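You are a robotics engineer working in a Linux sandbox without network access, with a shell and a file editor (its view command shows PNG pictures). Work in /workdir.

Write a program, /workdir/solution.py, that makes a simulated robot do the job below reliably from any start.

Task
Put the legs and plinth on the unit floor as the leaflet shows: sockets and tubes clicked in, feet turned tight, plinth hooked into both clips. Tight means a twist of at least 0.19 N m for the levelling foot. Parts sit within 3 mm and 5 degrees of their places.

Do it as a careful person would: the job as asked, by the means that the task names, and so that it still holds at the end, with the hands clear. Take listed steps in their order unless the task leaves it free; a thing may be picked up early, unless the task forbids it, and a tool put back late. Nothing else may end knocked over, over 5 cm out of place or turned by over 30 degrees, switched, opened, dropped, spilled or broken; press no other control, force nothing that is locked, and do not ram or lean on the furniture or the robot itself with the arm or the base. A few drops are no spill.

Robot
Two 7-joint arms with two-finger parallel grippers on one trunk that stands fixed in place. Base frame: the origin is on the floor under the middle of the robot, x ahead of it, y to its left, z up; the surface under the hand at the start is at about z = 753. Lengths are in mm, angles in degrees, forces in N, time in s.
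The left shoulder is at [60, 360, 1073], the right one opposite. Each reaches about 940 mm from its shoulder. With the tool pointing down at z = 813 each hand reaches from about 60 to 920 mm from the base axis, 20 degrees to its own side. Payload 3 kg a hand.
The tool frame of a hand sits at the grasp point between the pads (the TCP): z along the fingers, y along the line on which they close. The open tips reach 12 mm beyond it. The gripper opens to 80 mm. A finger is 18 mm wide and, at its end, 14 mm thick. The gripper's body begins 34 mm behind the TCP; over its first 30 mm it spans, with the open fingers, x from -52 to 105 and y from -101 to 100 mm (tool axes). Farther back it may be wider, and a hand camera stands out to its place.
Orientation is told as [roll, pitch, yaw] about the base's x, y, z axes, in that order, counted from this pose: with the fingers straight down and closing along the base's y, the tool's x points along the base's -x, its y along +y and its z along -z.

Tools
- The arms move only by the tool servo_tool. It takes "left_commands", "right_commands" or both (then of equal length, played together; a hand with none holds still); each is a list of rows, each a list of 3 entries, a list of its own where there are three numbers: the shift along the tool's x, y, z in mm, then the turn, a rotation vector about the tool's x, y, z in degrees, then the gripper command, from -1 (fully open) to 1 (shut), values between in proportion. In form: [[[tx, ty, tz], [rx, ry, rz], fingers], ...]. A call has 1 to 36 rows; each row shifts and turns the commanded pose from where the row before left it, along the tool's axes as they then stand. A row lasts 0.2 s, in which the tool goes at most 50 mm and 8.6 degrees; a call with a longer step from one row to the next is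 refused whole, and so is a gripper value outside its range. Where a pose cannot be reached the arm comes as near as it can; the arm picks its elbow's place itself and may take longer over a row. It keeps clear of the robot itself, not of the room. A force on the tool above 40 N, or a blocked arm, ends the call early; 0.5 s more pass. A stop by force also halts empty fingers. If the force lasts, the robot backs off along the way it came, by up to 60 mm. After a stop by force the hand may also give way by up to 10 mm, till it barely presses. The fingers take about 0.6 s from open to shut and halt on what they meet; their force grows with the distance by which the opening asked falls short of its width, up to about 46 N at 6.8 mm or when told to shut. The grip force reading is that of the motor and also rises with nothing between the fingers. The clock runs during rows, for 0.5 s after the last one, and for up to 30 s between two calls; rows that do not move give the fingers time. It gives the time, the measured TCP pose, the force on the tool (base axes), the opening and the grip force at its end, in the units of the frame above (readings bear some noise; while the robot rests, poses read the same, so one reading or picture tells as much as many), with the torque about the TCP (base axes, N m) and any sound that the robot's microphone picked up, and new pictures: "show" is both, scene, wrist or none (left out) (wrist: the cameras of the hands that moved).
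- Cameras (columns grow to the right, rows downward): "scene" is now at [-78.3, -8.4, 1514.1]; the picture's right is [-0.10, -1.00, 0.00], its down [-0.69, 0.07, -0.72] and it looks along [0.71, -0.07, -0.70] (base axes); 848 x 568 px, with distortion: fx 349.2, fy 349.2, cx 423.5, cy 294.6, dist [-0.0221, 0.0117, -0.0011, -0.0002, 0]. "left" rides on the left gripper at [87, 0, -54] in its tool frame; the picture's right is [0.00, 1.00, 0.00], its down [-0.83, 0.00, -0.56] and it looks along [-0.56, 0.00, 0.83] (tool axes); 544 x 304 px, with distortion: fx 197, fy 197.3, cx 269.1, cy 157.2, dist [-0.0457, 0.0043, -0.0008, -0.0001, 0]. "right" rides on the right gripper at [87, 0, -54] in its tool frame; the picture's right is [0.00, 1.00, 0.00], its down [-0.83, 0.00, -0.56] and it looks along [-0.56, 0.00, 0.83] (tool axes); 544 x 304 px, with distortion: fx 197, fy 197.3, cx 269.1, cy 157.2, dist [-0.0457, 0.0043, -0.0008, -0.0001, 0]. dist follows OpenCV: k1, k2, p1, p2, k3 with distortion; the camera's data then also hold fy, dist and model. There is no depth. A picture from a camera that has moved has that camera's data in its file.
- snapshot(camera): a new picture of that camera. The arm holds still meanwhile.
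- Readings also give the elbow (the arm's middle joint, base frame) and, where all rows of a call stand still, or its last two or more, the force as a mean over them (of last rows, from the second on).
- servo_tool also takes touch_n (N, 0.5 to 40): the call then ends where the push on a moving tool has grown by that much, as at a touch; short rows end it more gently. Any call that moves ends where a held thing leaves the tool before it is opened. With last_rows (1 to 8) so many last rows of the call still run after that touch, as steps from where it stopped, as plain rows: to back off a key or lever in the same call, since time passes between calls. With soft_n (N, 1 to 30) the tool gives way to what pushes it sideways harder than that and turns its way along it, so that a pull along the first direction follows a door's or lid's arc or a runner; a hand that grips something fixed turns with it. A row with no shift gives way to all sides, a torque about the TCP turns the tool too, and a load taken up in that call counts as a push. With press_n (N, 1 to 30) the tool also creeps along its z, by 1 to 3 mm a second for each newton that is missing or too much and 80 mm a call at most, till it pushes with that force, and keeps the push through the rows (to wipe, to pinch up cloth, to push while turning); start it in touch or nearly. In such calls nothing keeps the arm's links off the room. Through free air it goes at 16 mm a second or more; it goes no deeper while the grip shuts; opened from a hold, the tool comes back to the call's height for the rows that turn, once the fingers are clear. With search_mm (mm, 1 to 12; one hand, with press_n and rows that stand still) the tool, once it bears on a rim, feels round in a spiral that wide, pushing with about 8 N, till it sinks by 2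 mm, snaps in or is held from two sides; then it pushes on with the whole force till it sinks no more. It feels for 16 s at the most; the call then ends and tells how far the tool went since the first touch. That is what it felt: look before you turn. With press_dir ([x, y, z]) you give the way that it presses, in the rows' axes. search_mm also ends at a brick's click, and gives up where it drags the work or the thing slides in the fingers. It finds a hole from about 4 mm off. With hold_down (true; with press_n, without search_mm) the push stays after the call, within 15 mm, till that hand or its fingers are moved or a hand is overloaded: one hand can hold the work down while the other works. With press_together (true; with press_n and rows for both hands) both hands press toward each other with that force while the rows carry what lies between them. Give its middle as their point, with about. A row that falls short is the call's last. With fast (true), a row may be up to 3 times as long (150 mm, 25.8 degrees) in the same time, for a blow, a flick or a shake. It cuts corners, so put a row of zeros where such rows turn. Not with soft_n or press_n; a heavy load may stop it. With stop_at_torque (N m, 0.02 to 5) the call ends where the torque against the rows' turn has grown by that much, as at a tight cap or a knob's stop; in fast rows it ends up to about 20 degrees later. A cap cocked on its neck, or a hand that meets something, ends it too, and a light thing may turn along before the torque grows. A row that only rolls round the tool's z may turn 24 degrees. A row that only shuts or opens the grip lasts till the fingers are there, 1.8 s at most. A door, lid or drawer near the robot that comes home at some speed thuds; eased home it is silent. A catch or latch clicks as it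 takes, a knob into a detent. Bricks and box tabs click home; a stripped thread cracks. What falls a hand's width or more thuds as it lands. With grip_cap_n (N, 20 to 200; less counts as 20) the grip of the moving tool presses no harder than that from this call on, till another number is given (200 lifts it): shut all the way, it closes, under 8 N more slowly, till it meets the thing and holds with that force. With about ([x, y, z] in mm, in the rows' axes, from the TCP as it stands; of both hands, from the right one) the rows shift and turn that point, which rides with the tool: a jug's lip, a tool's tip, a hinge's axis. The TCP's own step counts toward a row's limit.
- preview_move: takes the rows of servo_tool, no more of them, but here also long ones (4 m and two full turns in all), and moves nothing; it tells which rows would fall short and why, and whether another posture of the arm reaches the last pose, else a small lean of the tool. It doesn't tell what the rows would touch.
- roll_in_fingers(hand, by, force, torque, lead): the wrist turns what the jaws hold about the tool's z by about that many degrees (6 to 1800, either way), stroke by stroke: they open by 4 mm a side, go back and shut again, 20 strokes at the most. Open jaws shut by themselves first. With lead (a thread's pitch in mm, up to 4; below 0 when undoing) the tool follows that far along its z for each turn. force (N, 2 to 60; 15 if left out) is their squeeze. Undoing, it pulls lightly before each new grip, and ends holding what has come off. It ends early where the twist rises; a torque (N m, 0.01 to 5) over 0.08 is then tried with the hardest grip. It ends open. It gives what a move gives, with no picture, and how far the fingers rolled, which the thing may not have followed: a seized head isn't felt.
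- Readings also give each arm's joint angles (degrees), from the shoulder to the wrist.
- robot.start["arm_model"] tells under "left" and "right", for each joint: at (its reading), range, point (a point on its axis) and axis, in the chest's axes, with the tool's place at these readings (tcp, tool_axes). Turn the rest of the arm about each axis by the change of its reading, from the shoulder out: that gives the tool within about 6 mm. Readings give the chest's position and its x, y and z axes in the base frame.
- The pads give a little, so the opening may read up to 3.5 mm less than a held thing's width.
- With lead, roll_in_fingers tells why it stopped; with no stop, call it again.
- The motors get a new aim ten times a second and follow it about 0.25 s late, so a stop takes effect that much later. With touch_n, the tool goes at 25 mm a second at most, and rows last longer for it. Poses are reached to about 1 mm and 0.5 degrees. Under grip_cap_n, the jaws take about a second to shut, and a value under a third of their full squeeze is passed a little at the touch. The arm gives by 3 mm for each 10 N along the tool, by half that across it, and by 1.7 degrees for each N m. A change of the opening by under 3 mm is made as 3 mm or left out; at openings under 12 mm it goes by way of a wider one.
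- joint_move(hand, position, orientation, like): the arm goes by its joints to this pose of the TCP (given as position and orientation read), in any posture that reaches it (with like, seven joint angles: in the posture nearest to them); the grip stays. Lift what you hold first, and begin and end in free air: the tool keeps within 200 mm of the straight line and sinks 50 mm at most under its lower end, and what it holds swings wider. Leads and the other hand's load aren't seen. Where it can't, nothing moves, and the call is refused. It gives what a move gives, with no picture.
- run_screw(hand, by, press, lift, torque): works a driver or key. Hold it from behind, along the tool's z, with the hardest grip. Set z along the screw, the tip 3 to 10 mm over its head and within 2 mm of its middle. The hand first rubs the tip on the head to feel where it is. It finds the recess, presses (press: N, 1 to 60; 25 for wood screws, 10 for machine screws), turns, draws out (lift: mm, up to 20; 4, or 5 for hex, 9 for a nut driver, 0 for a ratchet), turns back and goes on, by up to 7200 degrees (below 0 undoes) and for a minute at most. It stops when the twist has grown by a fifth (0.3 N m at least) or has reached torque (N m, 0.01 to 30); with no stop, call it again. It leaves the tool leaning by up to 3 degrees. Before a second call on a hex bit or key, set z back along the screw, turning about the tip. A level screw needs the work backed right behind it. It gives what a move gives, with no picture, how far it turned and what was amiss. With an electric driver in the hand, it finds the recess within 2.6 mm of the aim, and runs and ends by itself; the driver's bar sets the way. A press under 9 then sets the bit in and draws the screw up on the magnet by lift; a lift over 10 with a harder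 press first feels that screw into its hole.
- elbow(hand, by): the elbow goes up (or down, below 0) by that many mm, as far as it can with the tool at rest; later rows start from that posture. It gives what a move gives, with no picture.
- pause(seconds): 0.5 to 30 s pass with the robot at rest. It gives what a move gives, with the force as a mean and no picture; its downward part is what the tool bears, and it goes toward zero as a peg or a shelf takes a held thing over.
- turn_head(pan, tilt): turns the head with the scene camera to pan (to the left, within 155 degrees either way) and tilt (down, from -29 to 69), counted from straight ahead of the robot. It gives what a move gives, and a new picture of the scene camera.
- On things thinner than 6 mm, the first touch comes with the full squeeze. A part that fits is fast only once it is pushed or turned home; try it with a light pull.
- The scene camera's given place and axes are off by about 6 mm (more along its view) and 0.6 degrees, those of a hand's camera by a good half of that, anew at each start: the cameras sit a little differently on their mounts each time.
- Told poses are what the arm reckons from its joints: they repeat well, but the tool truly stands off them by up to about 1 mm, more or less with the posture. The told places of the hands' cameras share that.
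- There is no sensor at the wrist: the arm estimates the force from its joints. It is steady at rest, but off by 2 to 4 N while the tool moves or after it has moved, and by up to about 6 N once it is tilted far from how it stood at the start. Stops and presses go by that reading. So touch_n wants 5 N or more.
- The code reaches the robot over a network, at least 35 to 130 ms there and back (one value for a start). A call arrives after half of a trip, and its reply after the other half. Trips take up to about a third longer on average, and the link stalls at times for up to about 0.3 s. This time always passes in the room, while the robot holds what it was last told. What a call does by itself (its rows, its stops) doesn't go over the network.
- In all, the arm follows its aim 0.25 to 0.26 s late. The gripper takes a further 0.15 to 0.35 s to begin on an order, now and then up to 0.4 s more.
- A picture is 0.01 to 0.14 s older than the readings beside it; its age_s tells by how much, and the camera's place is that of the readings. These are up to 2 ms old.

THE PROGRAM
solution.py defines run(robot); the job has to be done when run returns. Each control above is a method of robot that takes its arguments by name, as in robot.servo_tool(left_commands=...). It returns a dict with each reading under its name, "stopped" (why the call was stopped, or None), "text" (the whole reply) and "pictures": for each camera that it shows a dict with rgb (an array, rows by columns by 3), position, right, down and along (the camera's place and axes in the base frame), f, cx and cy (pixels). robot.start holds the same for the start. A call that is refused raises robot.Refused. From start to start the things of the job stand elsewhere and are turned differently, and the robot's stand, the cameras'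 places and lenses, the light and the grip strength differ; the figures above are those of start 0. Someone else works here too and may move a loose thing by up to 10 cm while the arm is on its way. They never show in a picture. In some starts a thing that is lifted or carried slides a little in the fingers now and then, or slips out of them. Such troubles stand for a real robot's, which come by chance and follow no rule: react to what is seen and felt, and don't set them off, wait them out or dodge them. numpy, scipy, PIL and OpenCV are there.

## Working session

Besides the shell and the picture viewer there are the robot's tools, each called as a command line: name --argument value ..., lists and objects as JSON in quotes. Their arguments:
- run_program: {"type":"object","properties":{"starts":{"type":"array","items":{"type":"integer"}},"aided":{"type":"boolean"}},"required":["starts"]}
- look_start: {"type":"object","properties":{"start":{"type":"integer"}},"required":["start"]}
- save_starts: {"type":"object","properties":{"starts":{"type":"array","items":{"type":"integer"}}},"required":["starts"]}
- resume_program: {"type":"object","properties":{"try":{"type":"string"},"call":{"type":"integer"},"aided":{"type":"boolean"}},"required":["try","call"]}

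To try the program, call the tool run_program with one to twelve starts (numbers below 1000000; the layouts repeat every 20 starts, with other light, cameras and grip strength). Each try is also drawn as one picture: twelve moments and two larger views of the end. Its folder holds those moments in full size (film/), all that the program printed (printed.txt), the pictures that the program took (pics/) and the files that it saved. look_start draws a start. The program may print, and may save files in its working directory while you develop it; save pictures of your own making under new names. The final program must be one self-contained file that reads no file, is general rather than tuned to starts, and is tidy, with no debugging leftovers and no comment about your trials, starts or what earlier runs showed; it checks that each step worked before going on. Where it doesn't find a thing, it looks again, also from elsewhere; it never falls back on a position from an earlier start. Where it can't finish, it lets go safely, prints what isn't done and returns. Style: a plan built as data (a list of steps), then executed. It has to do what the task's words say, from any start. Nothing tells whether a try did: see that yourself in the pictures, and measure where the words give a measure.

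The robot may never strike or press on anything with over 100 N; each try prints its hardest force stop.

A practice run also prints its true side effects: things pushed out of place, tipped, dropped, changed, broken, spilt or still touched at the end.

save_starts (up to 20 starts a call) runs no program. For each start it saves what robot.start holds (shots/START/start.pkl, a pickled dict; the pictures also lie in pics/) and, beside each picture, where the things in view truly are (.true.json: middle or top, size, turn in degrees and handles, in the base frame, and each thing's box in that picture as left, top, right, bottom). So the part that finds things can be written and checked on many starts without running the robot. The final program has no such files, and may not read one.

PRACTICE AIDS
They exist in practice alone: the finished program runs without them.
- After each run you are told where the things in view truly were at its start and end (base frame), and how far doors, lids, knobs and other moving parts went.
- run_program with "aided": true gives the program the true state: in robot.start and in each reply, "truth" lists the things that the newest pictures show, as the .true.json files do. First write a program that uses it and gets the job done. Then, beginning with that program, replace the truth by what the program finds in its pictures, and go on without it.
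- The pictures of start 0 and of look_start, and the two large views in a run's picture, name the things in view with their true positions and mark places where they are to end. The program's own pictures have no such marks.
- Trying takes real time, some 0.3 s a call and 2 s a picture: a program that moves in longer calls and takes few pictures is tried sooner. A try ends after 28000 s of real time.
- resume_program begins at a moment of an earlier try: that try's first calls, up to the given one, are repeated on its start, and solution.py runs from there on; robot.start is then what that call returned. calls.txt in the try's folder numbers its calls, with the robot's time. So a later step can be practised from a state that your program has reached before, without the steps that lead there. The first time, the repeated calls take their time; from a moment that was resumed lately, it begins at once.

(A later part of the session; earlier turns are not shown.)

```bash
cd /workdir; cat src/20_vision.py
```

```text
# ---------------------------------------------------------------------------- seeing

FOUND = 0.55                    # the least share of an outline that has to lie on edges of the picture
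CONFIRMED = 0.33                # the same for a thing that is where it is expected
CLEARLY = 0.1                   # by how much a less likely pose has to suit the pictures better
FREE = (5, 5, 3, 4, 4, 10)      # the freedoms of a fit: along and about x, y, z
SLIDING, SHIFTING = (5, 5, 0, 0, 0, 10), (3, 3, 0, 0, 0, 0)
DIRECTIONS = circle(1, count=16)


class Trouble(Exception):
    """A step did not go as planned."""


def ramp(values, zero, one):
    return np.clip((values - zero) / (one - zero), 0, 1)


class Camera:
    """What has been learnt about a camera: how it shows white, and how it sits off its told place."""

    def __init__(self):
        self.white, self.fix = None, np.eye(4)


class View:
    def __init__(self, picture, camera, fingers=()):
        self.camera = camera
        self.matrix = np.array([[picture["f"], 0, picture["cx"]], [0, picture.get("fy", picture["f"]), picture["cy"]],
                                [0, 0, 1]])
        axes = np.column_stack([picture["right"], picture["down"], picture["along"]])
        self.told = frame(picture["position"], Rotation.from_matrix(axes).as_matrix())
        distortion = np.array(picture.get("dist", [0.0] * 5))
        self.rgb = cv2.undistort(picture["rgb"].astype(np.float32), self.matrix, distortion)
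        self.blind = np.full(self.rgb.shape[:2], np.inf, np.float32)
        for corners in fingers:
            self.paint(self.blind, corners, 0)
        self.blind = cv2.erode(self.blind, np.ones((3, 3)))

    @property
    def pose(self):
        return self.told @ self.camera.fix

    def project(self, points, pose=None):
        """Columns and rows of points, and their depths."""
        pose = self.pose if pose is None else pose
        scaled = (points - pose[:3, 3]) @ (pose[:3, :3] @ self.matrix.T)
        depth = np.maximum(scaled[..., 2], 5.0)
        return scaled[..., :2] / depth[..., None], scaled[..., 2]

    def paint(self, image, corners, value):
        pixels, depth = self.project(corners)
        if depth.min() > 5:
            hull = cv2.convexHull(np.round(pixels).astype(np.int32))
            mask = cv2.fillConvexPoly(np.zeros(image.shape, np.uint8), hull, 1)
            np.minimum(image, value, out=image, where=mask > 0)

    def colours(self, pixels):
        return np.stack([sample(self.rgb[..., channel], pixels, np.nan) for channel in range(3)], axis=-1)

    def likeness(self, colour):
        """For each pixel, from 0 to 1: how much it looks like that colour."""
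        rgb = cv2.GaussianBlur(self.rgb, (0, 0), 0.7) / self.camera.white.astype(np.float32)
        light = rgb.mean(axis=2)
        red, warm = (rgb[..., 0] - rgb[..., 1]) / (light + 0.05), (rgb[..., 0] - rgb[..., 2]) / (light + 0.05)
        reddish = ramp(red, 0.35, 0.65) * ramp(warm / np.maximum(red, 0.1), 1.7, 1.4)
        if colour == "red":
            return reddish
        if colour == "black":
            return ramp(light + 0.2 * warm, 0.45, 0.3) * (1 - reddish)
        plain = ramp(warm, 0.42, 0.25)
        if colour == "grey":
            return plain * ramp(light, 0.12, 0.24) * ramp(light + 2.5 * np.minimum(warm, 0.02), 1.0, 0.7)
        zero, one = {"dark": (0.8, 0.64), "white": (0.4, 0.6), "paper": (0.12, 0.26)}[colour]
        return plain * ramp(light, zero, one)


def sample(image, pixels, outside=0.0):
    return map_coordinates(image, [pixels[..., 1], pixels[..., 0]], order=1, cval=outside)


class Sight:
    """A view made ready to look for things of one colour among the other, known ones."""

    def __init__(self, view, colour, others):
        self.view, self.colour, self.likeness, self.response_cache = view, colour, view.likeness(colour), {}
        self.cover = np.minimum(view.blind, 1e4)        # for each pixel, the depth beyond which nothing is seen
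        for body in others:
            for solid in body.shape.solids:
                corners = carry(body.pose, solid.corners)
                depth = view.project(corners.mean(axis=0))[1] - 6
                view.paint(self.cover, corners, 0 if body.shape.colour == colour else depth)
        self.cover = cv2.erode(self.cover, np.ones((5, 5)))

    def shows(self, points):
        pixels, depth = self.view.project(points)
        return pixels, (depth > 5) & (depth < sample(self.cover, pixels.round()))

    def outline(self, body):
        """Points of a body on its outline, and the outward directions there."""
        points, outward, hulls = [], [], []
        for solid in body.shape.solids:
            corners = carry(body.pose, solid.corners)
            pixels = self.view.project(corners)[0]
            first = cv2.convexHull(pixels.astype(np.float32), returnPoints=False).ravel()
            second = np.roll(first, -1)
            sides = pixels[second] - pixels[first]
            normals, ends = unit(sides + 1e-9)[:, ::-1] * (1, -1), np.cumsum(length(sides))
            stations = np.linspace(0, ends[-1], int(np.clip(ends[-1] / 3, 8, 70)), endpoint=False)
            side = np.searchsorted(ends, stations, side="right")
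            back = ((ends[side] - stations) / length(sides)[side])[:, None]
            points.append(back * corners[first[side]] + (1 - back) * corners[second[side]])
            outward.append(normals[side])
            hulls.append((normals, (normals * pixels[first]).sum(axis=1)))
        points, outward = np.vstack(points), np.vstack(outward)
        beside = self.view.project(points)[0] + 1.5 * outward
        keep = np.all([(beside @ normals.T - offsets).max(axis=1) > 0 for normals, offsets in hulls], axis=0)
        keep &= points[:, 2] > body.ground - 1.5
        return points[keep], outward[keep]

    def borders(self, inside, outside):
        """How well the colours on the two sides of an edge suit the outline of the sought thing."""
        return inside * (1 - (0.35 if self.colour == "grey" else 0.75) * outside)

    @cached_property
    def sharp_responses(self):
        """For each outward direction and pixel, from 0 to 255: how much it looks like an outline."""
        smooth = cv2.GaussianBlur(self.view.rgb, (0, 0), 0.8) / self.view.camera.white.astype(np.float32)
        down, right = np.gradient(smooth, axis=(0, 1))
        slopes = [length(right * x + down * y) for x, y, _ in DIRECTIONS[:len(DIRECTIONS) // 2].tolist()] * 2
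        responses = []
        for k, direction in enumerate(DIRECTIONS):
            step = np.round(2.4 * direction[1::-1]).astype(int)
            sides = np.roll(self.likeness, step, (0, 1)), np.roll(self.likeness, -step, (0, 1))
            response = ramp(slopes[k] - slopes[k - len(slopes) // 4], 0.01, 0.05) * self.borders(*sides)
            responses.append(np.round(255 * response).astype(np.uint8))
        return responses

    def responses(self, slack):
        """The same for an outline within slack pixels."""
        if slack not in self.response_cache:
            disc = cv2.getStructuringElement(cv2.MORPH_ELLIPSE, (2 * slack + 1,) * 2)
            self.response_cache[slack] = np.array([cv2.blur(cv2.dilate(response, disc), (slack | 1,) * 2)
                                                   for response in self.sharp_responses])
        return self.response_cache[slack]

    def support(self, body, shifts, slack_mm):
        """For each shift of the body: how much of its outline the picture bears out, and how much of it shows."""
        points, outward = self.outline(body)
        pixels, shown = self.shows(points + shifts[:, None])
        slack = slack_mm * self.view.matrix[0, 0] / length(body.middle - self.view.pose[:3, 3])
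        responses = self.responses(int(np.clip(np.round(slack), 1, 10)))
        columns, rows = np.moveaxis(np.round(pixels * shown[..., None]).astype(int), -1, 0)
        borne = responses[np.argmax(outward @ DIRECTIONS[:, :2].T, axis=1), rows, columns] / 255
        return (borne * shown).sum(axis=1), shown.sum(axis=1) + 0.1 * len(points) + 1

    def edges(self, body, reach):
        """The outline's points that show, their outward directions, the edges that lie nearest, their strengths."""
        points, outward = self.outline(body)
        pixels, shown = self.shows(points)
        points, outward, pixels = points[shown], outward[shown], pixels[shown]
        offsets = np.arange(-reach - 2.5, reach + 2.6, 0.5)
        line = pixels[:, None] + outward[:, None] * offsets[:, None]
        colours, likeness = self.view.colours(line) / self.view.camera.white, sample(self.likeness, line)
        offsets = offsets[5:-5]
        slope = np.nan_to_num(length(colours[:, 6:-4] - colours[:, 4:-6]))
        fitting = self.borders(likeness[:, :-10], likeness[:, 10:])
        best = np.argmax(np.sqrt(slope) * fitting * (1 - 0.4 * (offsets / reach) ** 2), axis=1)
        near = np.abs(offsets - offsets[best, None]) <= 2
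        weights = near * np.maximum(slope - 0.6 * (near * slope).max(axis=1, keepdims=True), 0) + 1e-9 * near
        found = (weights * offsets).sum(axis=1) / weights.sum(axis=1)
        strength = (ramp(slope, 0.015, 0.045) * ramp(fitting, 0.1, 0.55))[np.arange(len(best)), best]
        return points, outward, pixels + outward * found[:, None], strength


def shift_onto(body, sights, shifts, slack_mm):
    """Moves the body by that one of the shifts which suits the pictures best, and tells how well."""
    borne, shown = np.sum([sight.support(body, shifts, slack_mm) for sight in sights], axis=0)
    best = np.argmax(borne / shown)
    body.pose = shifted(body.pose, shifts[best])
    return borne[best] / shown[best]


def fit(body, sights, freedom, axes=np.eye(3)):
    """Draws the body onto the edges in the pictures, and tells the share of its outline that then lies on them.

    Its freedom is how far it may be off, along and about the given axes."""
    start, pivot, freedom = body.pose, body.middle, np.array(freedom, float)

    def motion(amounts):
        move = amounts * freedom
        return frame(pivot + axes @ move[:3], turn(axes @ move[3:], 1)) @ frame(-pivot)

    def misses(amounts, marks, since):
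        step = motion(amounts) @ inverse(motion(since))
        return np.concatenate([((sight.view.project(carry(step, points))[0] - edge) * outward).sum(axis=1)
                               for sight, (points, outward, edge, _) in zip(sights, marks)])

    amounts = np.zeros(6)
    for reach in (6, 4, 3, 2):
        marks, since = [sight.edges(body, reach) for sight in sights], amounts
        strength = np.concatenate([mark[3] for mark in marks])
        amounts = least_squares(lambda a: np.r_[strength * np.arcsinh(misses(a, marks, since) / (0.25 * reach)) / 2, a],
                                amounts, method="lm", ftol=1e-3).x
        body.pose = motion(amounts) @ start
    return float((strength * ramp(np.abs(misses(amounts, marks, since)), 1.8, 0.8)).sum() / (len(strength) + 10))


def coloured_share(sights, points):
    """For each row of points: the share of those in view that have the sought colour."""
    total, count = 0, 0
    for sight in sights:
        pixels, shown = sight.shows(points)
        total, count = total + shown * sample(sight.likeness, pixels), count + shown
    return total.sum(axis=-1) / np.maximum(count.sum(axis=-1), points.shape[-2] / 2)


def likely_spots(sights, area, heights, size):
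    """Places in the area where the sought colour shows from all sides, the clearest first."""
    step = size / 8
    points = grid(spaced(area[0][0], area[1][0], step), spaced(area[0][1], area[1][1], step), heights)
    total, count = 0, 0
    for sight in sights:
        pixels, shown = sight.shows(points)
        total, count = total + shown * sample(sight.likeness, pixels), count + shown
    share = gaussian_filter(total / np.maximum(count, min(2, len(sights))), (3, 3, 0), mode="constant").max(axis=2)
    peaks = (share == maximum_filter(share, 7)) & (share > 0.25)
    return points[peaks][np.argsort(-share[peaks]), 0, :2]


def match(body, sights, freedom, axes=np.eye(3)):
    """Fits the body, and tells from 0 to 1 how well the pictures bear it out."""
    return (fit(body, sights, freedom, axes) + shift_onto(body, sights, np.zeros((1, 3)), 0)) / 2


def best_match(guesses, sights, spread, freedom, axes=np.eye(3)):
    """Of some guesses at one thing, each up to spread off along the first two axes, the best and how good it is."""
    ticks = np.linspace(-spread, spread, 11)
    shifts = grid(ticks, ticks, [0]).reshape(-1, 3) @ axes.T
    guesses = sorted(guesses, key=lambda guess: -shift_onto(guess, sights, shifts, spread / 8))[:14]
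    guesses = sorted(guesses, key=lambda guess: -shift_onto(guess, sights, shifts / 4, spread / 24))[:5]
    scores = [match(guess, sights, freedom, axes) for guess in guesses]
    return guesses[int(np.argmax(scores))], max(scores)


def match_expected(guesses, sights, spread, freedom, axes=np.eye(3), share=0.3):
    """As best_match, but keeps to the first guess, with a share of the freedom, unless another is clearly better."""
    expected = guesses[0].at(guesses[0].pose)
    quality = match(expected, sights, share * np.array(freedom), axes)
    other, better = best_match(guesses, sights, spread, freedom, axes)
    return (other, better) if better > quality + CLEARLY else (expected, quality)


def right_way_round(body, sights):
    """Flips a body whose outline is nearly the same both ways, where its dark marks say so."""
    def evidence(pose):
        total = 0.0
        for sight in sights:
            light = sight.view.rgb.mean(axis=2)
            points, outward = sight.outline(body)
            pixels, shown = sight.shows(points)
            for point, facing in body.shape.dark_marks:
                mark = carry(pose, point)
                pixel, seen = sight.shows(mark[None])
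                squareness = (pose[:3, :3] @ facing) @ unit(sight.view.pose[:3, 3] - mark)
                if seen[0] and squareness > 0.25 and shown.any():
                    own = np.median(sample(light, (pixels - 2.5 * outward)[shown]))
                    total += squareness * (0.75 - sample(light, pixel)[0] / own)
        return total

    if body.shape.dark_marks:
        body.pose = max(body.pose, body.pose @ body.shape.flip, key=evidence)


def settle(body, sights, levels):
    """Puts a body in the nearest of its ways to lie, unless the pictures clearly show it otherwise."""
    shape, middle, axes = body.shape, body.middle, body.pose[:3, :3]
    yaw = heading(axes[:, 2] if shape.round or shape.tilts[0] else axes[:, 0])
    if shape.round:
        axes = turn(Z, yaw) @ turn(Y, body.tilt)
        body.pose = frame(middle - axes @ shape.middle, axes)
    ways = [way for way in ways_to_lie(shape, middle[:2], levels, [yaw]) if abs(way.tilt - body.tilt) < 20]
    if ways:
        way, settled = best_match(ways, sights, 0.3 * shape.size, SLIDING)
        if settled > max(FOUND, match(body, sights, FREE) - 2 * CLEARLY):
            body.pose, body.ground = way.pose, way.ground


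def ways_to_lie(shape, spot, levels, yaws=None):
    """The poses that a loose thing may have at a spot: in its tray, or at rest on a top of one of the levels."""
    ways = [Body(shape, shape.resting((*spot, levels[0] - shape.sunk)), levels[0])] if shape.sunk else []
    for level, tilt in itertools.product(levels, shape.tilts):
        turns = [180] if shape.round and tilt % 180 == 0 else yaws or shape.yaws
        ways += [Body(shape, shape.resting((*spot, level), tilt, yaw), level) for yaw in turns]
    return ways


def ways_to_lean(shape, spot, levels):
    """The poses that a fallen thing may have where it leans on an edge or is wedged in a gap."""
    return [Body(shape, shape.resting((*spot, level), tilt, yaw), min(levels))
            for level in np.linspace(*levels, 3) for tilt in range(15, 180, 15) for yaw in shape.yaws if shape.round]


def find(shapes, views, known, area, levels, guesses=(), fallen=False):
    """What the views show of these shapes, all of one colour, in an area or at the guesses; as (quality, body)."""
    sights = [Sight(view, shapes[0].colour, known) for view in views]
    size, found, kept = shapes[0].size, [], []
    heights = np.add(levels, 0.45 * np.ptp(shapes[0].corners[:, 2]))
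    for spot in likely_spots(sights, area, heights, size)[:14]:
        if all(quality < FOUND or body.distance(np.array([*spot, body.middle[2]])) > 5 for body, quality in found):
            ways = [way for shape in shapes for way in ways_to_lie(shape, spot, levels)]
            kinds = ([way for way in ways if way.tilt < 45], [way for way in ways if way.tilt > 45],
                     [way for shape in shapes if fallen for way in ways_to_lean(shape, spot, levels)])
            found += [best_match(alike, sights, 0.55 * size, FREE) for alike in kinds if alike]
    found += [best_match(list(guesses), sights, 6, FREE)] if guesses else []
    ranked = [(quality - CLEARLY * ramp(body.tilt, 8, 45), body) for body, quality in found if quality > FOUND]
    for quality, body in sorted(ranked, key=lambda entry: -entry[0]):
        if all(length(body.middle - other.middle) > 0.8 * size for _, other in kept):
            right_way_round(body, sights)
            settle(body, sights, levels)
            kept.append((quality, body))
    return kept


def white_of(views, floor):
    if not views:
        raise Trouble("no camera gets over the unit floor")
    points = carry(floor.pose, grid(spaced(-100, 100, 20), spaced(-100, 100, 20), [0]).reshape(-1, 3))
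    return np.nanmedian(np.vstack([view.colours(view.project(points)[0]) for view in views]), axis=0)


def calibrate(views, floor):
    """Corrects the floor's pose on its level and the cameras' mounts together, till all views agree on the holes."""
    sights = [Sight(view, "dark", []) for view in views]
    ticks = spaced(-56, 56, 4)
    shifts = grid(ticks, ticks, [0]).reshape(-1, 3)
    rough = max((Body(HOLE_PATTERN, spun(floor.pose, yaw)) for yaw in (0, 90)),
                key=lambda pattern: shift_onto(pattern, sights, shifts, 5)).pose
    marks = []
    for sight, place in itertools.product(sights, HOLES.values()):
        hole, quality = best_match([Body(HOLE, rough @ frame(place))], [sight], 10, SHIFTING)
        if quality > FOUND:
            marks.append((sight.view, place, sight.view.project(hole.middle)[0]))
    cameras = list(dict.fromkeys(view.camera for view in views))
    if any(sum(view.camera is camera for view, _, _ in marks) < 10 for camera in cameras):
        raise Trouble("the holes of the floor do not show")

    def misses(amounts):
        floor.pose = spun(shifted(rough, (*amounts[:2], 0)), amounts[2])
        mounts = amounts[3:].reshape(-1, 6)
        for camera, mount in zip(cameras, mounts):
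            camera.fix = frame(3 * mount[:3], turn(mount[3:], 0.4))
        return np.r_[np.concatenate([np.arcsinh((view.project(carry(floor.pose, place))[0] - pixel) / 0.4)
                                     for view, place, pixel in marks]), mounts.ravel()]

    solved = least_squares(misses, np.zeros(3 + 6 * len(cameras)))
    if np.median(np.abs(misses(solved.x))) > 1.5:
        raise Trouble("the views do not agree on the holes of the floor")

    # The holes look the same turned half round; the floor's edges tell the plinth's side, where the margin is wide.
    sights = [Sight(view, "white", []) for view in views]
    half_round = frame(2 * HOLE_PATTERN.middle * (1, 1, 0), turn(Z, 180))
    floor.pose = max(floor.pose, floor.pose @ half_round,
                     key=lambda pose: shift_onto(floor.at(pose), sights, np.zeros((1, 3)), 2))
```

```bash
cd /workdir; cat src/30_arm.py src/40_cell.py
```

```text
# ---------------------------------------------------------------------------- the arms

ROW_MM, CARRY_MM, ROW_DEGREES, ROLL_DEGREES, MAX_ROWS = 45.0, 30.0, 8.0, 23.0, 36
STILL = (np.zeros(3), np.zeros(3))
HAND = np.vstack([Box((-20, -102, -110), (20, 102, -34)).surface(17),       # housing
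                  Box((-52, -16, -83), (-29, 16, -47)).surface(16),         # box on its back
                  Box((80, -16, -80), (111, 16, -50)).surface(16),          # camera
                  Box((33, -5, -92), (80, 5, -68)).surface(16),             # its stalk
                  circle(46, -110, 16), circle(88, -120, 24)])              # flange and handle
HAND_ROOM = Shape("hand", "white", [Box((-52, -102, -130), (111, 102, -34)), Drum(110, -330, -130)])
FINGERTIP = 12
PAD = Box((-9, 0, -6), (9, 14, FINGERTIP))
FINGER = np.vstack([PAD.surface(7), *(grid((-10, 0, 10), (outer - 8, outer), [z]).reshape(-1, 3)
                                      for outer, z in ((18, -12), (22, -17), (26, -23), (26, -32)))])
FINGER_OUTLINES = [PAD.corners,
                   np.vstack([Box((-9, 6, -6), (9, 16, 12)).corners, Box((-11, 10, -40), (11, 40, -22)).corners])]
CAMERA_AT, CLEAR_VIEW = np.array([87, 0, -54]), turn(Y, -24) @ Z            # in the tool's frame


def both_fingers(points, opening):
    one = points + Y * opening / 2
    return [one, one * (1, -1, 1)]


class Arm:
    def __init__(self, cell, name):
        self.cell, self.robot, self.name = cell, cell.robot, name
        self.side = 1 if name == "left" else -1
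        start = self.robot.start
        model = start["arm_model"][name]
        point, axis = np.array(model["point"]), np.array(model["axis"])
        self.shoulder = np.array(start["chest position"]) + point[0] @ np.array(start["chest axes"])
        self.span = length(point[3] - point[1]) + length(point[5] - point[3])
        to_tcp = np.array(model["tcp"]) - point[5]
        self.hand_length, self.wrist_offset = abs(to_tcp @ axis[6]), length(np.cross(to_tcp, axis[6]))
        self.twist_range = np.sort(-self.side * np.array(model["range"][6])) + (14, -14)
        self.posture, self.camera = self.read("joint angles").tolist(), Camera()
        self.aim = self.pose                            # the commanded pose
        self.asked_opening = float(self.read("opening"))
        self.held, self.grip = None, None               # the part in the fingers, and how it lies in them

    def read(self, what):
        return np.array(self.cell.reading[f"{self.name}_{what}"], float)

    @property
    def pose(self):
        angles = Rotation.from_euler("xyz", self.read("orientation"), degrees=True)
        return frame(self.read("position"), angles.as_matrix() @ FINGERS_DOWN)

    def look(self):
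        picture = self.robot.snapshot(camera=self.name)["pictures"][self.name]
        return View(picture, self.camera, [carry(self.pose, finger) for outline in FINGER_OUTLINES
                                           for finger in both_fingers(outline, self.read("opening"))])

    # -- what the arm can reach; these take one pose or an array of them

    def wrist(self, pose):
        along = pose[..., :3, 2]
        flange = pose[..., :3, 3] - self.hand_length * along
        return flange + self.wrist_offset * unit(np.cross(np.cross(along, self.shoulder - flange), along))

    def spare_reach(self, pose):
        return self.span - length(self.wrist(pose) - self.shoulder)

    def twist(self, pose):
        """The last joint's angle: how far the tool is turned about its z from camera-toward-shoulder."""
        toward = np.einsum("...i,...ij->...j", self.shoulder - pose[..., :3, 3], pose[..., :3, :3])
        middle = self.twist_range.mean()
        return middle + wrap(-heading(toward) - middle)

    def strain(self, pose):
        """How awkward a pose is; infinite where it is out of reach."""
        lean, twist, spare = angle_between(pose[..., :3, 2], -Z), self.twist(pose), self.spare_reach(pose)
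        within = (lean < 55) & (spare > 0.5) & (twist > self.twist_range[0]) & (twist < self.twist_range[1])
        return np.where(within, (lean / 20) ** 2 + (twist / 100) ** 2 + 30 / (np.abs(spare) + 10), np.inf)

    # -- poses and the room that they take

    def posed(self, position, direction=-Z, twist=0.0):
        position = np.asarray(position, float)
        return spun(frame(position, axes_along(direction, self.shoulder - position)), twist)

    def leaning(self, position, lean, twist):
        outward = unit((position - self.shoulder) * (1, 1, 0))
        return self.posed(position, turn(np.cross(outward, Z), lean) @ -Z, twist)

    def viewing(self, target, distance, lean, twist):
        """The pose from which the camera has the target in the clear part of its picture."""
        axes = self.leaning(target, lean, twist)[:3, :3]
        return frame(target - axes @ (CAMERA_AT + distance * CLEAR_VIEW), axes)

    def room(self, poses, opening, obstacles):
        """The least distance from the hand to the obstacles; the fingers, better known, may come 5 mm closer."""
        hand = np.vstack([np.vstack([carry(pose, HAND), self.wrist(pose) + circle(55, -68, 8)]) for pose in poses])
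        fingers = np.vstack([carry(pose, finger) for pose in poses for finger in both_fingers(FINGER, opening)])
        return min(clearance(hand, obstacles), clearance(fingers, obstacles) + 5)

    def load_passes(self, poses, obstacles):
        if not self.held:
            return True
        load = [carry(pose @ inverse(self.grip.pose), self.held.shape.surface) for pose in poses]
        return clearance(np.vstack(load), obstacles) >= 10

    def crossing(self, start, goal, height):
        """Poses from over start to over goal; the last joint turns the way that it has room for."""
        first, last = self.twist(start), self.twist(goal)
        count = 1 + int(max(length((goal - start)[:2, 3]) / (CARRY_MM - 2),
                            max(length(difference(start, goal)[1]), abs(last - first)) / (ROW_DEGREES - 1)))
        poses = []
        for share in np.linspace(0, 1, count + 1):
            mix = (1 - share) * start + share * goal
            pose = self.posed((*mix[:2, 3], height), mix[:3, 2], (1 - share) * first + share * last)
            inward = unit((self.shoulder - pose[:3, 3]) * (1, 1, 0))
            poses.append(shifted(pose, 1.1 * max(0.0, -self.spare_reach(pose)) * inward))
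        return poses

    def can_reach(self, *goals):
        """Asks the robot whether the arm gets to these poses, one after the other."""
        poses = [self.aim]
        for goal in goals:
            poses += self.crossing(poses[-1], goal, goal[2, 3] + 60)[4::4] + [goal]
        rows = self.rows([difference(a, b) for a, b in zip(poses, poses[1:])])
        return "fall short" not in self.robot.preview_move(**rows)["text"]

    # -- moving

    def rows(self, steps):
        fingers = float(np.clip(1 - self.asked_opening / 40, -1, 1))
        return {self.name + "_commands": [[shift.tolist(), rotation.tolist(), fingers] for shift, rotation in steps]}

    def send(self, steps, **options):
        """Plays steps of (shift, turn) with the grip as it is asked now, and tells why they stopped, if they did."""
        reply = self.cell.reading = self.robot.servo_tool(**self.rows(steps), **options)
        self.cell.heard += str(reply.get("heard", ""))
        for shift, rotation in steps:
            self.aim = self.aim @ frame(shift, turn(rotation, 1))
        if reply["stopped"] or "press_n" in options:
            self.aim = self.pose
        if self.held:
            self.held.pose = self.pose @ inverse(self.grip.pose)
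            if "left the tool" in str(reply["stopped"]) or self.read("opening") < self.grip.width / 2:
                part, self.held = self.held, None
                self.cell.lose(part, f"the {part.shape.name} slipped out of the {self.name} hand")
        return reply["stopped"]

    def set_opening(self, opening):
        if opening != self.asked_opening:
            self.asked_opening = opening
            self.send([STILL])

    def steps_through(self, poses, row_mm):
        here, steps = self.aim, []
        for goal in poses:
            shift, rotation = difference(here, goal)
            count = int(np.ceil(max(length(shift) / row_mm, length(rotation) / ROW_DEGREES, 0.1)))
            steps += [(shift @ turn(rotation, k / count) / count, rotation / count) for k in range(count)]
            here = goal
        return steps

    def glide(self, *poses, row_mm=None, within=1.5):
        """Straight lines through free air, and corrections where the last pose is missed by more than within."""
        for _ in range(3):
            steps = self.steps_through(poses, row_mm or (CARRY_MM if self.held else ROW_MM)) + [STILL]
            for first in range(0, len(steps), MAX_ROWS):
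                stopped = self.send(steps[first:first + MAX_ROWS])
                if stopped:
                    raise Trouble(f"the {self.name} arm was stopped on its way ({stopped})")
            miss = max(map(length, difference(self.pose, poses[-1])))
            if miss < within:
                return
            self.aim, poses = self.pose, poses[-1:]
        if miss > 3:
            raise Trouble(f"the {self.name} arm does not reach its aim")

    def travel(self, goal):
        """Up, across and down to the goal, as low as the things on the bench allow."""
        start, obstacles = self.aim, self.cell.obstacles(self)
        lowest = max(start[2, 3], goal[2, 3])
        for height in np.arange(lowest, lowest + 300, 10):
            poses = self.crossing(start, goal, height)
            if self.room(poses, self.read("opening"), obstacles) > 14 and self.load_passes(poses, obstacles):
                rise = poses[:1] if height > start[2, 3] + 1 else []
                return self.glide(*rise, *poses[1:-1], *(poses[-1:] if height > goal[2, 3] + 1 else []), goal)
        raise Trouble(f"there is no free way for the {self.name} arm")

    def is_wound_up(self):
        """Over many moves the shoulder can twist round, and its first joint then runs into its end."""
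        return abs(self.read("joint angles")[2]) > 60

    def park(self):
        """Takes the hand out to the side, where there is room to unwind the arm."""
        rest = self.posed(self.shoulder + (540, self.side * 300, -50))
        if length(self.aim[:3, 3] - rest[:3, 3]) > 30:
            self.travel(rest)
        if self.is_wound_up():
            self.cell.reading = self.robot.joint_move(hand=self.name, position=self.read("position").tolist(),
                                                      orientation=self.read("orientation").tolist(), like=self.posture)
            self.aim = self.pose

    def look_round(self, target, stations):
        """Views of a spot from stations of (distance, lean, twist), or from as near to them as the arm can get."""
        views = []
        for distance, lean, twist in stations:
            poses = (self.viewing(target, distance + back, lean + more, twist)
                     for back in (0, 60) for more in (0, 15, 30))
            pose = next((pose for pose in poses if self.spare_reach(pose) > 15
                         and self.room([pose], self.read("opening"), self.cell.obstacles(self)) > 25
                         and self.can_reach(pose)), None)
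            if pose is not None:
                self.travel(pose)
                views.append(self.look())
        return views

    # -- touching

    def creep(self, goal, force):
        """Goes slowly to the goal, and tells whether a touch of that force stopped it."""
        return self.send(self.steps_through([goal], 5.0) + [STILL], touch_n=force)

    def feel(self, depth, force=7):
        return self.creep(shifted(self.aim, -depth * Z), force)

    def press(self, force, steps=(STILL,) * 3, **options):
        """Pushes straight down, however the hand leans."""
        return self.send(steps, press_n=force, press_dir=(-Z @ self.pose[:3, :3]).tolist(), **options)

    def sink(self, force):
        """Goes down under that push till it gets no further."""
        for _ in range(6):
            before = self.pose[2, 3]
            self.press(force, (STILL,) * 7)
            if self.pose[2, 3] > before - 1.5:
                return

    def push(self, force):
        """Presses on what it touches already, and gives way sideways so that nothing jams."""
        self.press(force, (STILL,) * 8, soft_n=3)

    def ease(self):
        """Takes back a push, so that the hand stays where it is when the fingers open."""
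        if self.read("contact_force")[2] > 7:
            self.press(4, (STILL,) * 5, soft_n=4)

    def roll(self, degrees, row_degrees=ROLL_DEGREES, **options):
        count = int(np.ceil(abs(degrees) / row_degrees + 1e-6))
        return self.send([(np.zeros(3), Z * degrees / count)] * count + [STILL], **options)


# ---------------------------------------------------------------------------- what is known of the bench

ROUGH_LEVEL = 753                                   # of the work's top, till a hand has felt it
WORK_AREA = ((350, -600), (1000, 600))
OVER_FLOOR = ((270, 0, -105), (270, 30, -60), (330, 0, 0), (225, 0, 20), (270, 30, 60), (270, 0, 105))
SURVEY = ((300, 10, 70), (300, 10, 0), (300, 10, -70))
SECOND_SURVEY = ((240, 25, -100), (240, 0, 30), (240, 25, 100))
CLOSE_BY = ((190, 10, -60), (190, 10, 60))
BETWEEN_LEGS = ((-14, 0, 0), (-45, 0, 0), (30, 0, 0), (-14, 45, 0), (-14, -45, 0))


def around(spot, reach):
    return spot[:2] - reach, spot[:2] + reach


class Cell:
    def __init__(self, robot):
        self.robot, self.reading = robot, robot.start
        self.arms = [Arm(self, "left"), Arm(self, "right")]
        self.floor = None
        self.boards, self.fixtures = [], []         # bench, floor and trays; clamps and leaflet
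        self.free_spots = []                        # where a part can be laid down for a new grip
        self.loose, self.lost, self.fitted = [], [], {}
        self.in_work, self.taken_from = None, None  # the part taken last, and where it lay
        self.last_arm = None                        # the arm that took it
        self.missed = []                            # tool poses at which a grasp failed
        self.heard = ""                             # the sounds since that part was offered to its place
        self.turned = dict.fromkeys(HOLES, 0.0)     # how far each foot has been screwed in
        self.aimed = set()                          # the corners whose clips are known to point to the plinth's side

    @property
    def levels(self):
        return [self.floor.pose[2, 3], self.floor.pose[2, 3] - BOARD]

    @property
    def things(self):
        return self.fixtures + self.loose + list(self.fitted.values())

    def other(self, arm):
        return self.arms[1 - self.arms.index(arm)]

    def obstacles(self, arm):
        other_hand = Body(HAND_ROOM, self.other(arm).pose)
        return [body for body in self.boards + self.things if body is not arm.held] + [other_hand]

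    def use(self, arm):
        self.other(arm).park()
        if arm.is_wound_up():
            arm.park()
        return arm

    def nearest_arm(self, spot):
        return self.use(min(self.arms, key=lambda arm: length(spot - arm.shoulder)))

    def seat(self, shape, corner):
        return shifted(self.floor.pose @ frame(PLACES[corner]), Z * shape.seat)

    def note_fitted(self, part, corner):
        self.loose.remove(part)
        self.fitted[part.shape, corner] = part
        self.heard = ""

    def lose(self, part, how):
        self.loose.remove(part)
        self.lost.append(part)
        raise Trouble(how)

    def add_board(self, low, high):
        self.boards.append(Body(Shape("board", "wood", [Box(tuple(low), tuple(high))]), self.floor.pose))

    # -- looking

    def sights(self, body, views):
        if not views:
            raise Trouble(f"no camera gets near enough to the {body.shape.name}")
        others = [thing for thing in self.things if thing is not body]
        return [Sight(view, body.shape.colour, others) for view in views]

    def measure(self, body, views, spread=6, freedom=SLIDING):
        """The pose in which the views show a body close to where it is thought to be, or None."""
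        seen, quality = match_expected([body.at(body.pose)], self.sights(body, views), spread, freedom,
                                       share=0.15 if body.shape is PLINTH else 0.3)
        return seen.pose if quality > CONFIRMED else None

    def missing(self, shape):
        return NEEDED[shape] - sum(thing.shape is shape for thing in self.things)

    def take_stock(self, looks):
        """Adds the missing parts that show best in these looks, each of (views, area)."""
        for shapes in ([PLINTH], [SOCKET, FOOT], [TUBE], [CLIP]):
            shapes = [shape for shape in shapes if self.missing(shape)]
            found = [entry for views, area in looks if shapes and views for entry in
                     find(shapes, views, self.things, area, self.levels, self.half_fitted(shapes), bool(self.lost))]
            for _, part in sorted(found, key=lambda entry: -entry[0]):
                if self.missing(part.shape) and all(length(part.middle - twin.middle) > 15 for twin in self.loose):
                    self.loose.append(part)

    def half_fitted(self, shapes):
        """Where a lost part would be if it had dropped into the place that it was meant for."""
        return [Body(part.shape, spun(shifted(self.seat(part.shape, corner), Z * rise), yaw), self.levels[0])
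                for part in self.lost for corner in (["front"] if part.shape is PLINTH else HOLES)
                for rise in (2, 7, 12) for yaw in ([0] if part.shape.round else part.shape.yaws)
                if part.shape in shapes and (part.shape, corner) not in self.fitted]

    def search(self, spots):
        """Looks for missing parts round each spot in turn, then once more from elsewhere."""
        spots = [*spots, *carry(self.floor.pose, [(x, y, 0) for x in (-70, 90) for y in (0, 280, -280)])]
        for stations, spot in itertools.product((SURVEY, SECOND_SURVEY), spots):
            if not any(map(self.missing, NEEDED)):
                break
            arm, before = self.nearest_arm(spot), list(self.loose)
            self.take_stock([(arm.look_round(spot, stations), around(spot, 220))])
            for part in [part for part in self.loose if part not in before]:
                self.inspect(part)
        if any(map(self.missing, NEEDED)):
            raise Trouble("cannot find " + " and ".join(f"a {shape.name}" for shape in NEEDED if self.missing(shape)))
        self.lost.clear()

    def search_for_lost(self):
        self.search([np.r_[part.middle[:2], self.levels[0]] for part in self.lost])

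    def inspect(self, part):
        """Takes a close look at a part seen from afar, and strikes it off if it is not there."""
        views = self.nearest_arm(part.middle).look_round(part.middle, CLOSE_BY)
        self.in_work = part
        if views:
            self.loose.remove(part)
            found = find([part.shape], views, self.things, around(part.middle, 30), self.levels, [part], fallen=True)
            for _, seen in found[:1]:
                self.loose.append(seen)
                self.in_work = seen


def feel_level(arm, spot):
    """The height of the top at a spot, felt with the fingertips."""
    start = arm.posed(spot + Z * (FINGERTIP + 30))
    arm.travel(start)
    if not arm.feel(55):
        raise Trouble("the fingers do not feel the unit floor")
    level = arm.pose[2, 3] - FINGERTIP
    arm.glide(start)
    return level


def find_floor(cell):
    """Finds the floor roughly from the head, then exactly by touch and hand cameras; notes what stands round it."""
    for arm in cell.arms:
        arm.park()
    for pan in (0, 30, -30):
        scene = View(cell.robot.turn_head(pan=pan, tilt=45)["pictures"]["scene"], Camera())
        lightness = scene.rgb.min(axis=2)
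        scene.camera.white = np.median(scene.rgb[lightness >= np.percentile(lightness, 95)], axis=0)
        found = find([FLOOR], [scene], [], WORK_AREA, [ROUGH_LEVEL - BOARD])
        if found:
            break
    else:
        raise Trouble("cannot find the unit floor")
    floor, views = found[0][1], {}
    scene.camera.white, from_head = white_of([scene], floor), floor.middle
    level = feel_level(cell.nearest_arm(from_head), np.r_[from_head[:2], ROUGH_LEVEL])
    floor.pose = frame((*from_head[:2], level), turn(Z, heading(floor.pose[:3, 0])))
    for arm in cell.arms:
        views[arm] = cell.use(arm).look_round(floor.pose[:3, 3], OVER_FLOOR)
        arm.camera.white = white_of(views[arm], floor)
    calibrate(sum(views.values(), []), floor)
    cell.floor, cell.boards, floor.ground = floor, [floor], floor.pose[2, 3] - BOARD
    cell.add_board((-3000, -3000, -100), (3000, 3000, -BOARD))
    seen, true = unit(carry(inverse(scene.told), [from_head, floor.middle]))
    scene.camera.fix = frame(axes=turn(np.cross(seen, true), np.degrees(1)))
    leaflets = find([LEAFLET], [scene], [floor], around(floor.middle + 300 * X, 350), [floor.ground])[:1]
    clamps = find([CLAMP], sum(views.values(), [])[2::3], [], around(floor.middle, 200), [floor.ground])[:2]
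    cell.fixtures = [body for _, body in leaflets + clamps]


def find_parts(cell):
    """Each hand looks over its side of the bench; the parts on each side mark out a tray."""
    spots = {arm: cell.floor.pose[:3, 3] + Y * arm.side * 320 for arm in reversed(cell.arms)}
    cell.take_stock([(cell.use(arm).look_round(spot, SURVEY), around(spot, 220)) for arm, spot in spots.items()])
    cell.search([])
    for side in (1, -1):
        corners = [carry(inverse(cell.floor.pose) @ part.pose, part.shape.corners) for part in cell.loose]
        corners = [points for points in corners if side * points[:, 1].mean() > 0]
        if corners:
            flat = np.vstack(corners)[:, :2]
            cell.add_board((*flat.min(axis=0) - 20, -BOARD), (*flat.max(axis=0) + 20, 0))
    sockets = np.array(sorted((*part.middle[:2], cell.levels[0]) for part in cell.loose if part.shape is SOCKET))
    cell.free_spots = [*carry(cell.floor.pose, BETWEEN_LEGS), *(sockets[1:] + sockets[:-1]) / 2]
```

```bash
cd /workdir; cat src/50_moves.py
```

```text
# ---------------------------------------------------------------------------- taking and putting

HOVER = 36.0                                        # how high over a part or a place the hand stops to look


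@dataclass
class Move:
    arm: Arm
    part: Body
    grip: Grip
    goal: np.ndarray                                # the pose that the part is taken to
    fits: bool                                      # that pose is its place, not a rest

    def is_possible(self):
        pick = [] if self.arm.held else [self.part.pose @ self.grip.pose]
        return self.arm.cell.use(self.arm).can_reach(*pick, self.goal @ self.grip.pose)


def above(tool, rise):
    """The tool's pose raised in the plane between its fingers, so that they pass clear of what is between them."""
    closing = tool[:3, 1]
    return shifted(tool, rise * (Z - closing[2] * closing))


def rests(cell, shape):
    """Poses in which a part can be left for a new grip, with their costs: the more upright the better."""
    return [(tilt / 3 + index / 2 + (0 if shape.round else abs(wrap(yaw)) / 15),
             shape.resting(spot, tilt, yaw + heading(cell.floor.pose[:3, 0])))
            for index, spot in enumerate(cell.free_spots)
            for tilt in shape.tilts + shape.drops for yaw in ALL_ROUND]


def moves(cell, parts, others, seats=None):
    """The ways to take one of the parts to one of the seats, or else to a rest, that have room among the others.

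    The least awkward ones come first."""
    goals = [(0, seat) for seat in seats] if seats else rests(cell, parts[0].shape)
    options, roomy = [], {}
    for arm, part in itertools.product(cell.arms, parts):
        usable = [arm.grip] if arm.held is part else [] if cell.other(arm).held is part else part.shape.grips
        usable = [grip for grip in usable if grip.fits or not seats]
        holds = np.array([grip.pose for grip in usable]).reshape(-1, 4, 4)
        picks, puts = part.pose @ holds, np.array([pose for _, pose in goals]) @ holds[:, None]
        level = np.abs(picks[:, 2, 1]) < 0.1        # the fingers close level
        taking = np.where(level, arm.strain(picks) + [grip.back / 2 for grip in usable], np.inf)
        taking = np.where(arm.held is part, 0, taking)
        putting = np.where(np.abs(puts[..., 2, 1]) < 0.2, arm.strain(puts), np.inf)
        costs = taking[:, None] + putting + [cost if tilt_of(pose) < part.tilt + 5 else np.inf for cost, pose in goals]
        options += [(costs[i, j], Move(arm, part, usable[i], goals[j][1], bool(seats)))
                    for i, j in np.argwhere(np.isfinite(costs))]

    def has_room(move, pose, bodies):
        key = (move.arm, move.grip.opening, pose.round(1).tobytes(), len(bodies))
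        if key not in roomy:
            poses = [above(pose, rise) for rise in (0, 18, 36, 60)]
            roomy[key] = move.arm.room(poses, move.grip.opening, bodies) > 6.5
        return roomy[key]

    for _, move in sorted(options, key=lambda option: option[0]):
        part, pick = move.part, move.part.pose @ move.grip.pose
        bodies = [body for body in others if body is not part]
        untried = all(max(map(length, difference(pick, tried))) > 20 for tried in cell.missed)
        can_take = move.arm.held is part or (untried and has_room(move, pick, bodies + [part]))
        if can_take and has_room(move, move.goal @ move.grip.pose, bodies):
            in_the_way = [body for body in bodies if body in (cell.loose if seats else cell.things)]
            if clearance(carry(move.goal, part.shape.surface), in_the_way) > (2 if seats else 8):
                yield move


def choose_move(cell, parts, seats):
    """Straight to a seat if a grip suits both ends of the way. Else to a rest that brings the part nearer to that."""
    others = cell.boards + cell.things

    def onward(move, seats):
        return moves(cell, [move.part.at(move.goal)], [body for body in others if body is not move.part], seats)

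    def rights(move):
        return tilt_of(move.goal) < move.part.tilt - 20

    def rights_next(move):
        return any(map(rights, itertools.islice(onward(move, None), 1)))

    def first_possible(candidates):
        return next(filter(Move.is_possible, itertools.islice(candidates, 40)), None)

    direct, to_rests = first_possible(moves(cell, parts, others, seats)), {}
    if direct:
        return direct
    for move in moves(cell, parts, others):
        way_to_lie = move.goal[:, 2:] if move.part.shape.round else move.goal
        to_rests.setdefault(tuple(way_to_lie.round(2).ravel()), move)
        if len(to_rests) == 40:
            break
    preferences = (lambda move: any(onward(move, seats)), rights, rights_next, None)
    return next(filter(None, (first_possible(filter(wish, to_rests.values())) for wish in preferences)), None)


def grasp(cell, arm, part, grip):
    """From above a part: goes down with open fingers and shuts them on it."""
    pick = part.pose @ grip.pose
    cell.missed.append(pick)
    arm.glide(above(pick, HOVER - 8), within=0.6)
    arm.creep(pick, 12)
    if length((arm.pose - pick)[:3, 3]) > 4:
        cell.lose(part, f"the fingers do not get down to the {part.shape.name}")
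    arm.set_opening(0)
    if abs(arm.read("opening") - grip.width) > 3.5:
        arm.set_opening(grip.opening)
        cell.lose(part, f"the fingers did not get hold of the {part.shape.name}")
    cell.missed.clear()
    cell.last_arm, cell.taken_from = arm, part.pose
    slid = difference(pick, arm.pose)[0] * (1, 0, 1)            # closing fingers leave no error along their own line
    arm.held, arm.grip, part.ground = part, replace(grip, pose=grip.pose @ frame(slid)), -np.inf


def take(cell, move):
    """Looks whether the part is still there, grips it and lifts it."""
    arm, part, grip = cell.use(move.arm), move.part, move.grip
    cell.in_work = part
    arm.set_opening(grip.opening)
    arm.travel(above(part.pose @ grip.pose, HOVER))
    seen = cell.measure(part, [arm.look()])
    if seen is None or length(part.at(seen).middle - part.middle) > 8:
        cell.lose(part, f"the {part.shape.name} is no longer where it was")
    part.pose = seen
    grasp(cell, arm, part, grip)
    arm.glide(shifted(arm.aim, Z * HOVER))


def measure_grip(cell, arm, views):
    """Sees how the held part lies in the fingers: it may have slid along them or tipped between them."""
    part, tool = arm.held, arm.pose
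    axes = axes_along(tool[:3, 1], np.cross(part.pose[:3, 2], tool[:3, 1]))
    guesses = [part.at(tool @ frame(axes=turn(Y, tip)) @ inverse(arm.grip.pose)) for tip in (0, -12, 12, -24, 24)]
    if part.shape is PLINTH:
        guesses += [part.at(part.pose @ frame(Y * slide)) for slide in range(-80, 81, 16)]
    matcher = best_match if part.shape is PLINTH else match_expected
    seen, quality = matcher(guesses, cell.sights(part, views), 10, (4, 4, 1.5, 0, 5, 5), axes)
    if quality < CONFIRMED:
        raise Trouble(f"cannot see how the {part.shape.name} lies in the hand")
    part.pose, arm.grip = seen.pose, replace(arm.grip, pose=inverse(seen.pose) @ tool)


def release(arm):
    arm.ease()
    arm.held = None
    arm.set_opening(arm.grip.opening)
    arm.glide(above(arm.aim, HOVER))


def lay_down(cell, move):
    arm = move.arm
    arm.travel(shifted(move.goal @ arm.grip.pose, Z * HOVER))
    arm.glide(shifted(move.goal @ arm.grip.pose, Z * 10))
    arm.feel(14)
    move.part.ground = cell.levels[0]
    move.part.pose[2, 3] = move.goal[2, 3]
    release(arm)


def let_go(cell):
    """Lays down what is held, at a rest or else where it came from."""
    for arm in cell.arms:
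        if arm.held:
            back = Move(arm, arm.held, arm.grip, cell.taken_from, fits=False)
            lay_down(cell, next(moves(cell, [arm.held], cell.boards + cell.things), back))


def draw_clear(cell, part):
    """With shut fingers on its top, draws a part that no grip can take toward a spot where one can."""
    others = [body for body in cell.boards + cell.things if body is not part]
    points = carry(part.pose, part.shape.surface)
    top = np.r_[part.middle[:2], points[:, 2].max() + FINGERTIP]
    for shift in np.vstack([circle(40, count=8), circle(70, count=8)]) @ -cell.floor.pose[:3, :3].T:
        slides = clearance(np.vstack([points + shift / 2, points + shift]), others) > clearance(points, others, 0) - 2
        far_from_edge = (part.middle + shift - cell.floor.middle)[0] > -130
        if slides and far_from_edge and any(moves(cell, [part.at(shifted(part.pose, shift))], others)):
            for lean, twist, arm in itertools.product((0, 15, 30), (0, 30, -30, 60, -60, 90, -90), cell.arms):
                start = arm.leaning(top, lean, twist)
                way = np.array([shifted(start, share * shift + Z * rise) for share in (0, 0.5, 1) for rise in (-8, 30)])
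                if arm.strain(way).max() < 8 and arm.room(way, 0, others) > 6.5 and cell.use(arm).can_reach(start):
                    arm.set_opening(0)
                    arm.travel(shifted(start, Z * 15))
                    if arm.feel(35):
                        arm.press(7, arm.steps_through([shifted(arm.aim, shift)], 8))
                    cell.lose(part, f"the {part.shape.name} had to be drawn clear")


def fetch(cell, shape, seats):
    """Takes a part for one of these poses, if need be by way of rests, and returns its last move."""
    for _ in range(8):
        cell.search_for_lost()
        parts = [part for part in cell.loose if part.shape is shape]
        choices = [[part] for part in parts if part is cell.in_work]
        if not any(arm.held for arm in cell.arms):      # fallen parts go first, while there is still room round them
            choices += [[part] for part in parts if part.tilt > 10 and part is not cell.in_work] + [parts]
        move = next(filter(None, (choose_move(cell, choice, seats) for choice in choices)), None)
        if not move:
            if parts and not any(arm.held for arm in cell.arms):
                draw_clear(cell, parts[0])
            raise Trouble(f"there is no way to take a {shape.name} to its place")
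        if not move.arm.held:
            take(cell, move)
        if move.fits:
            return move
        lay_down(cell, move)
        cell.inspect(move.part)
    raise Trouble(f"no grip on the {shape.name} suits its place")
```

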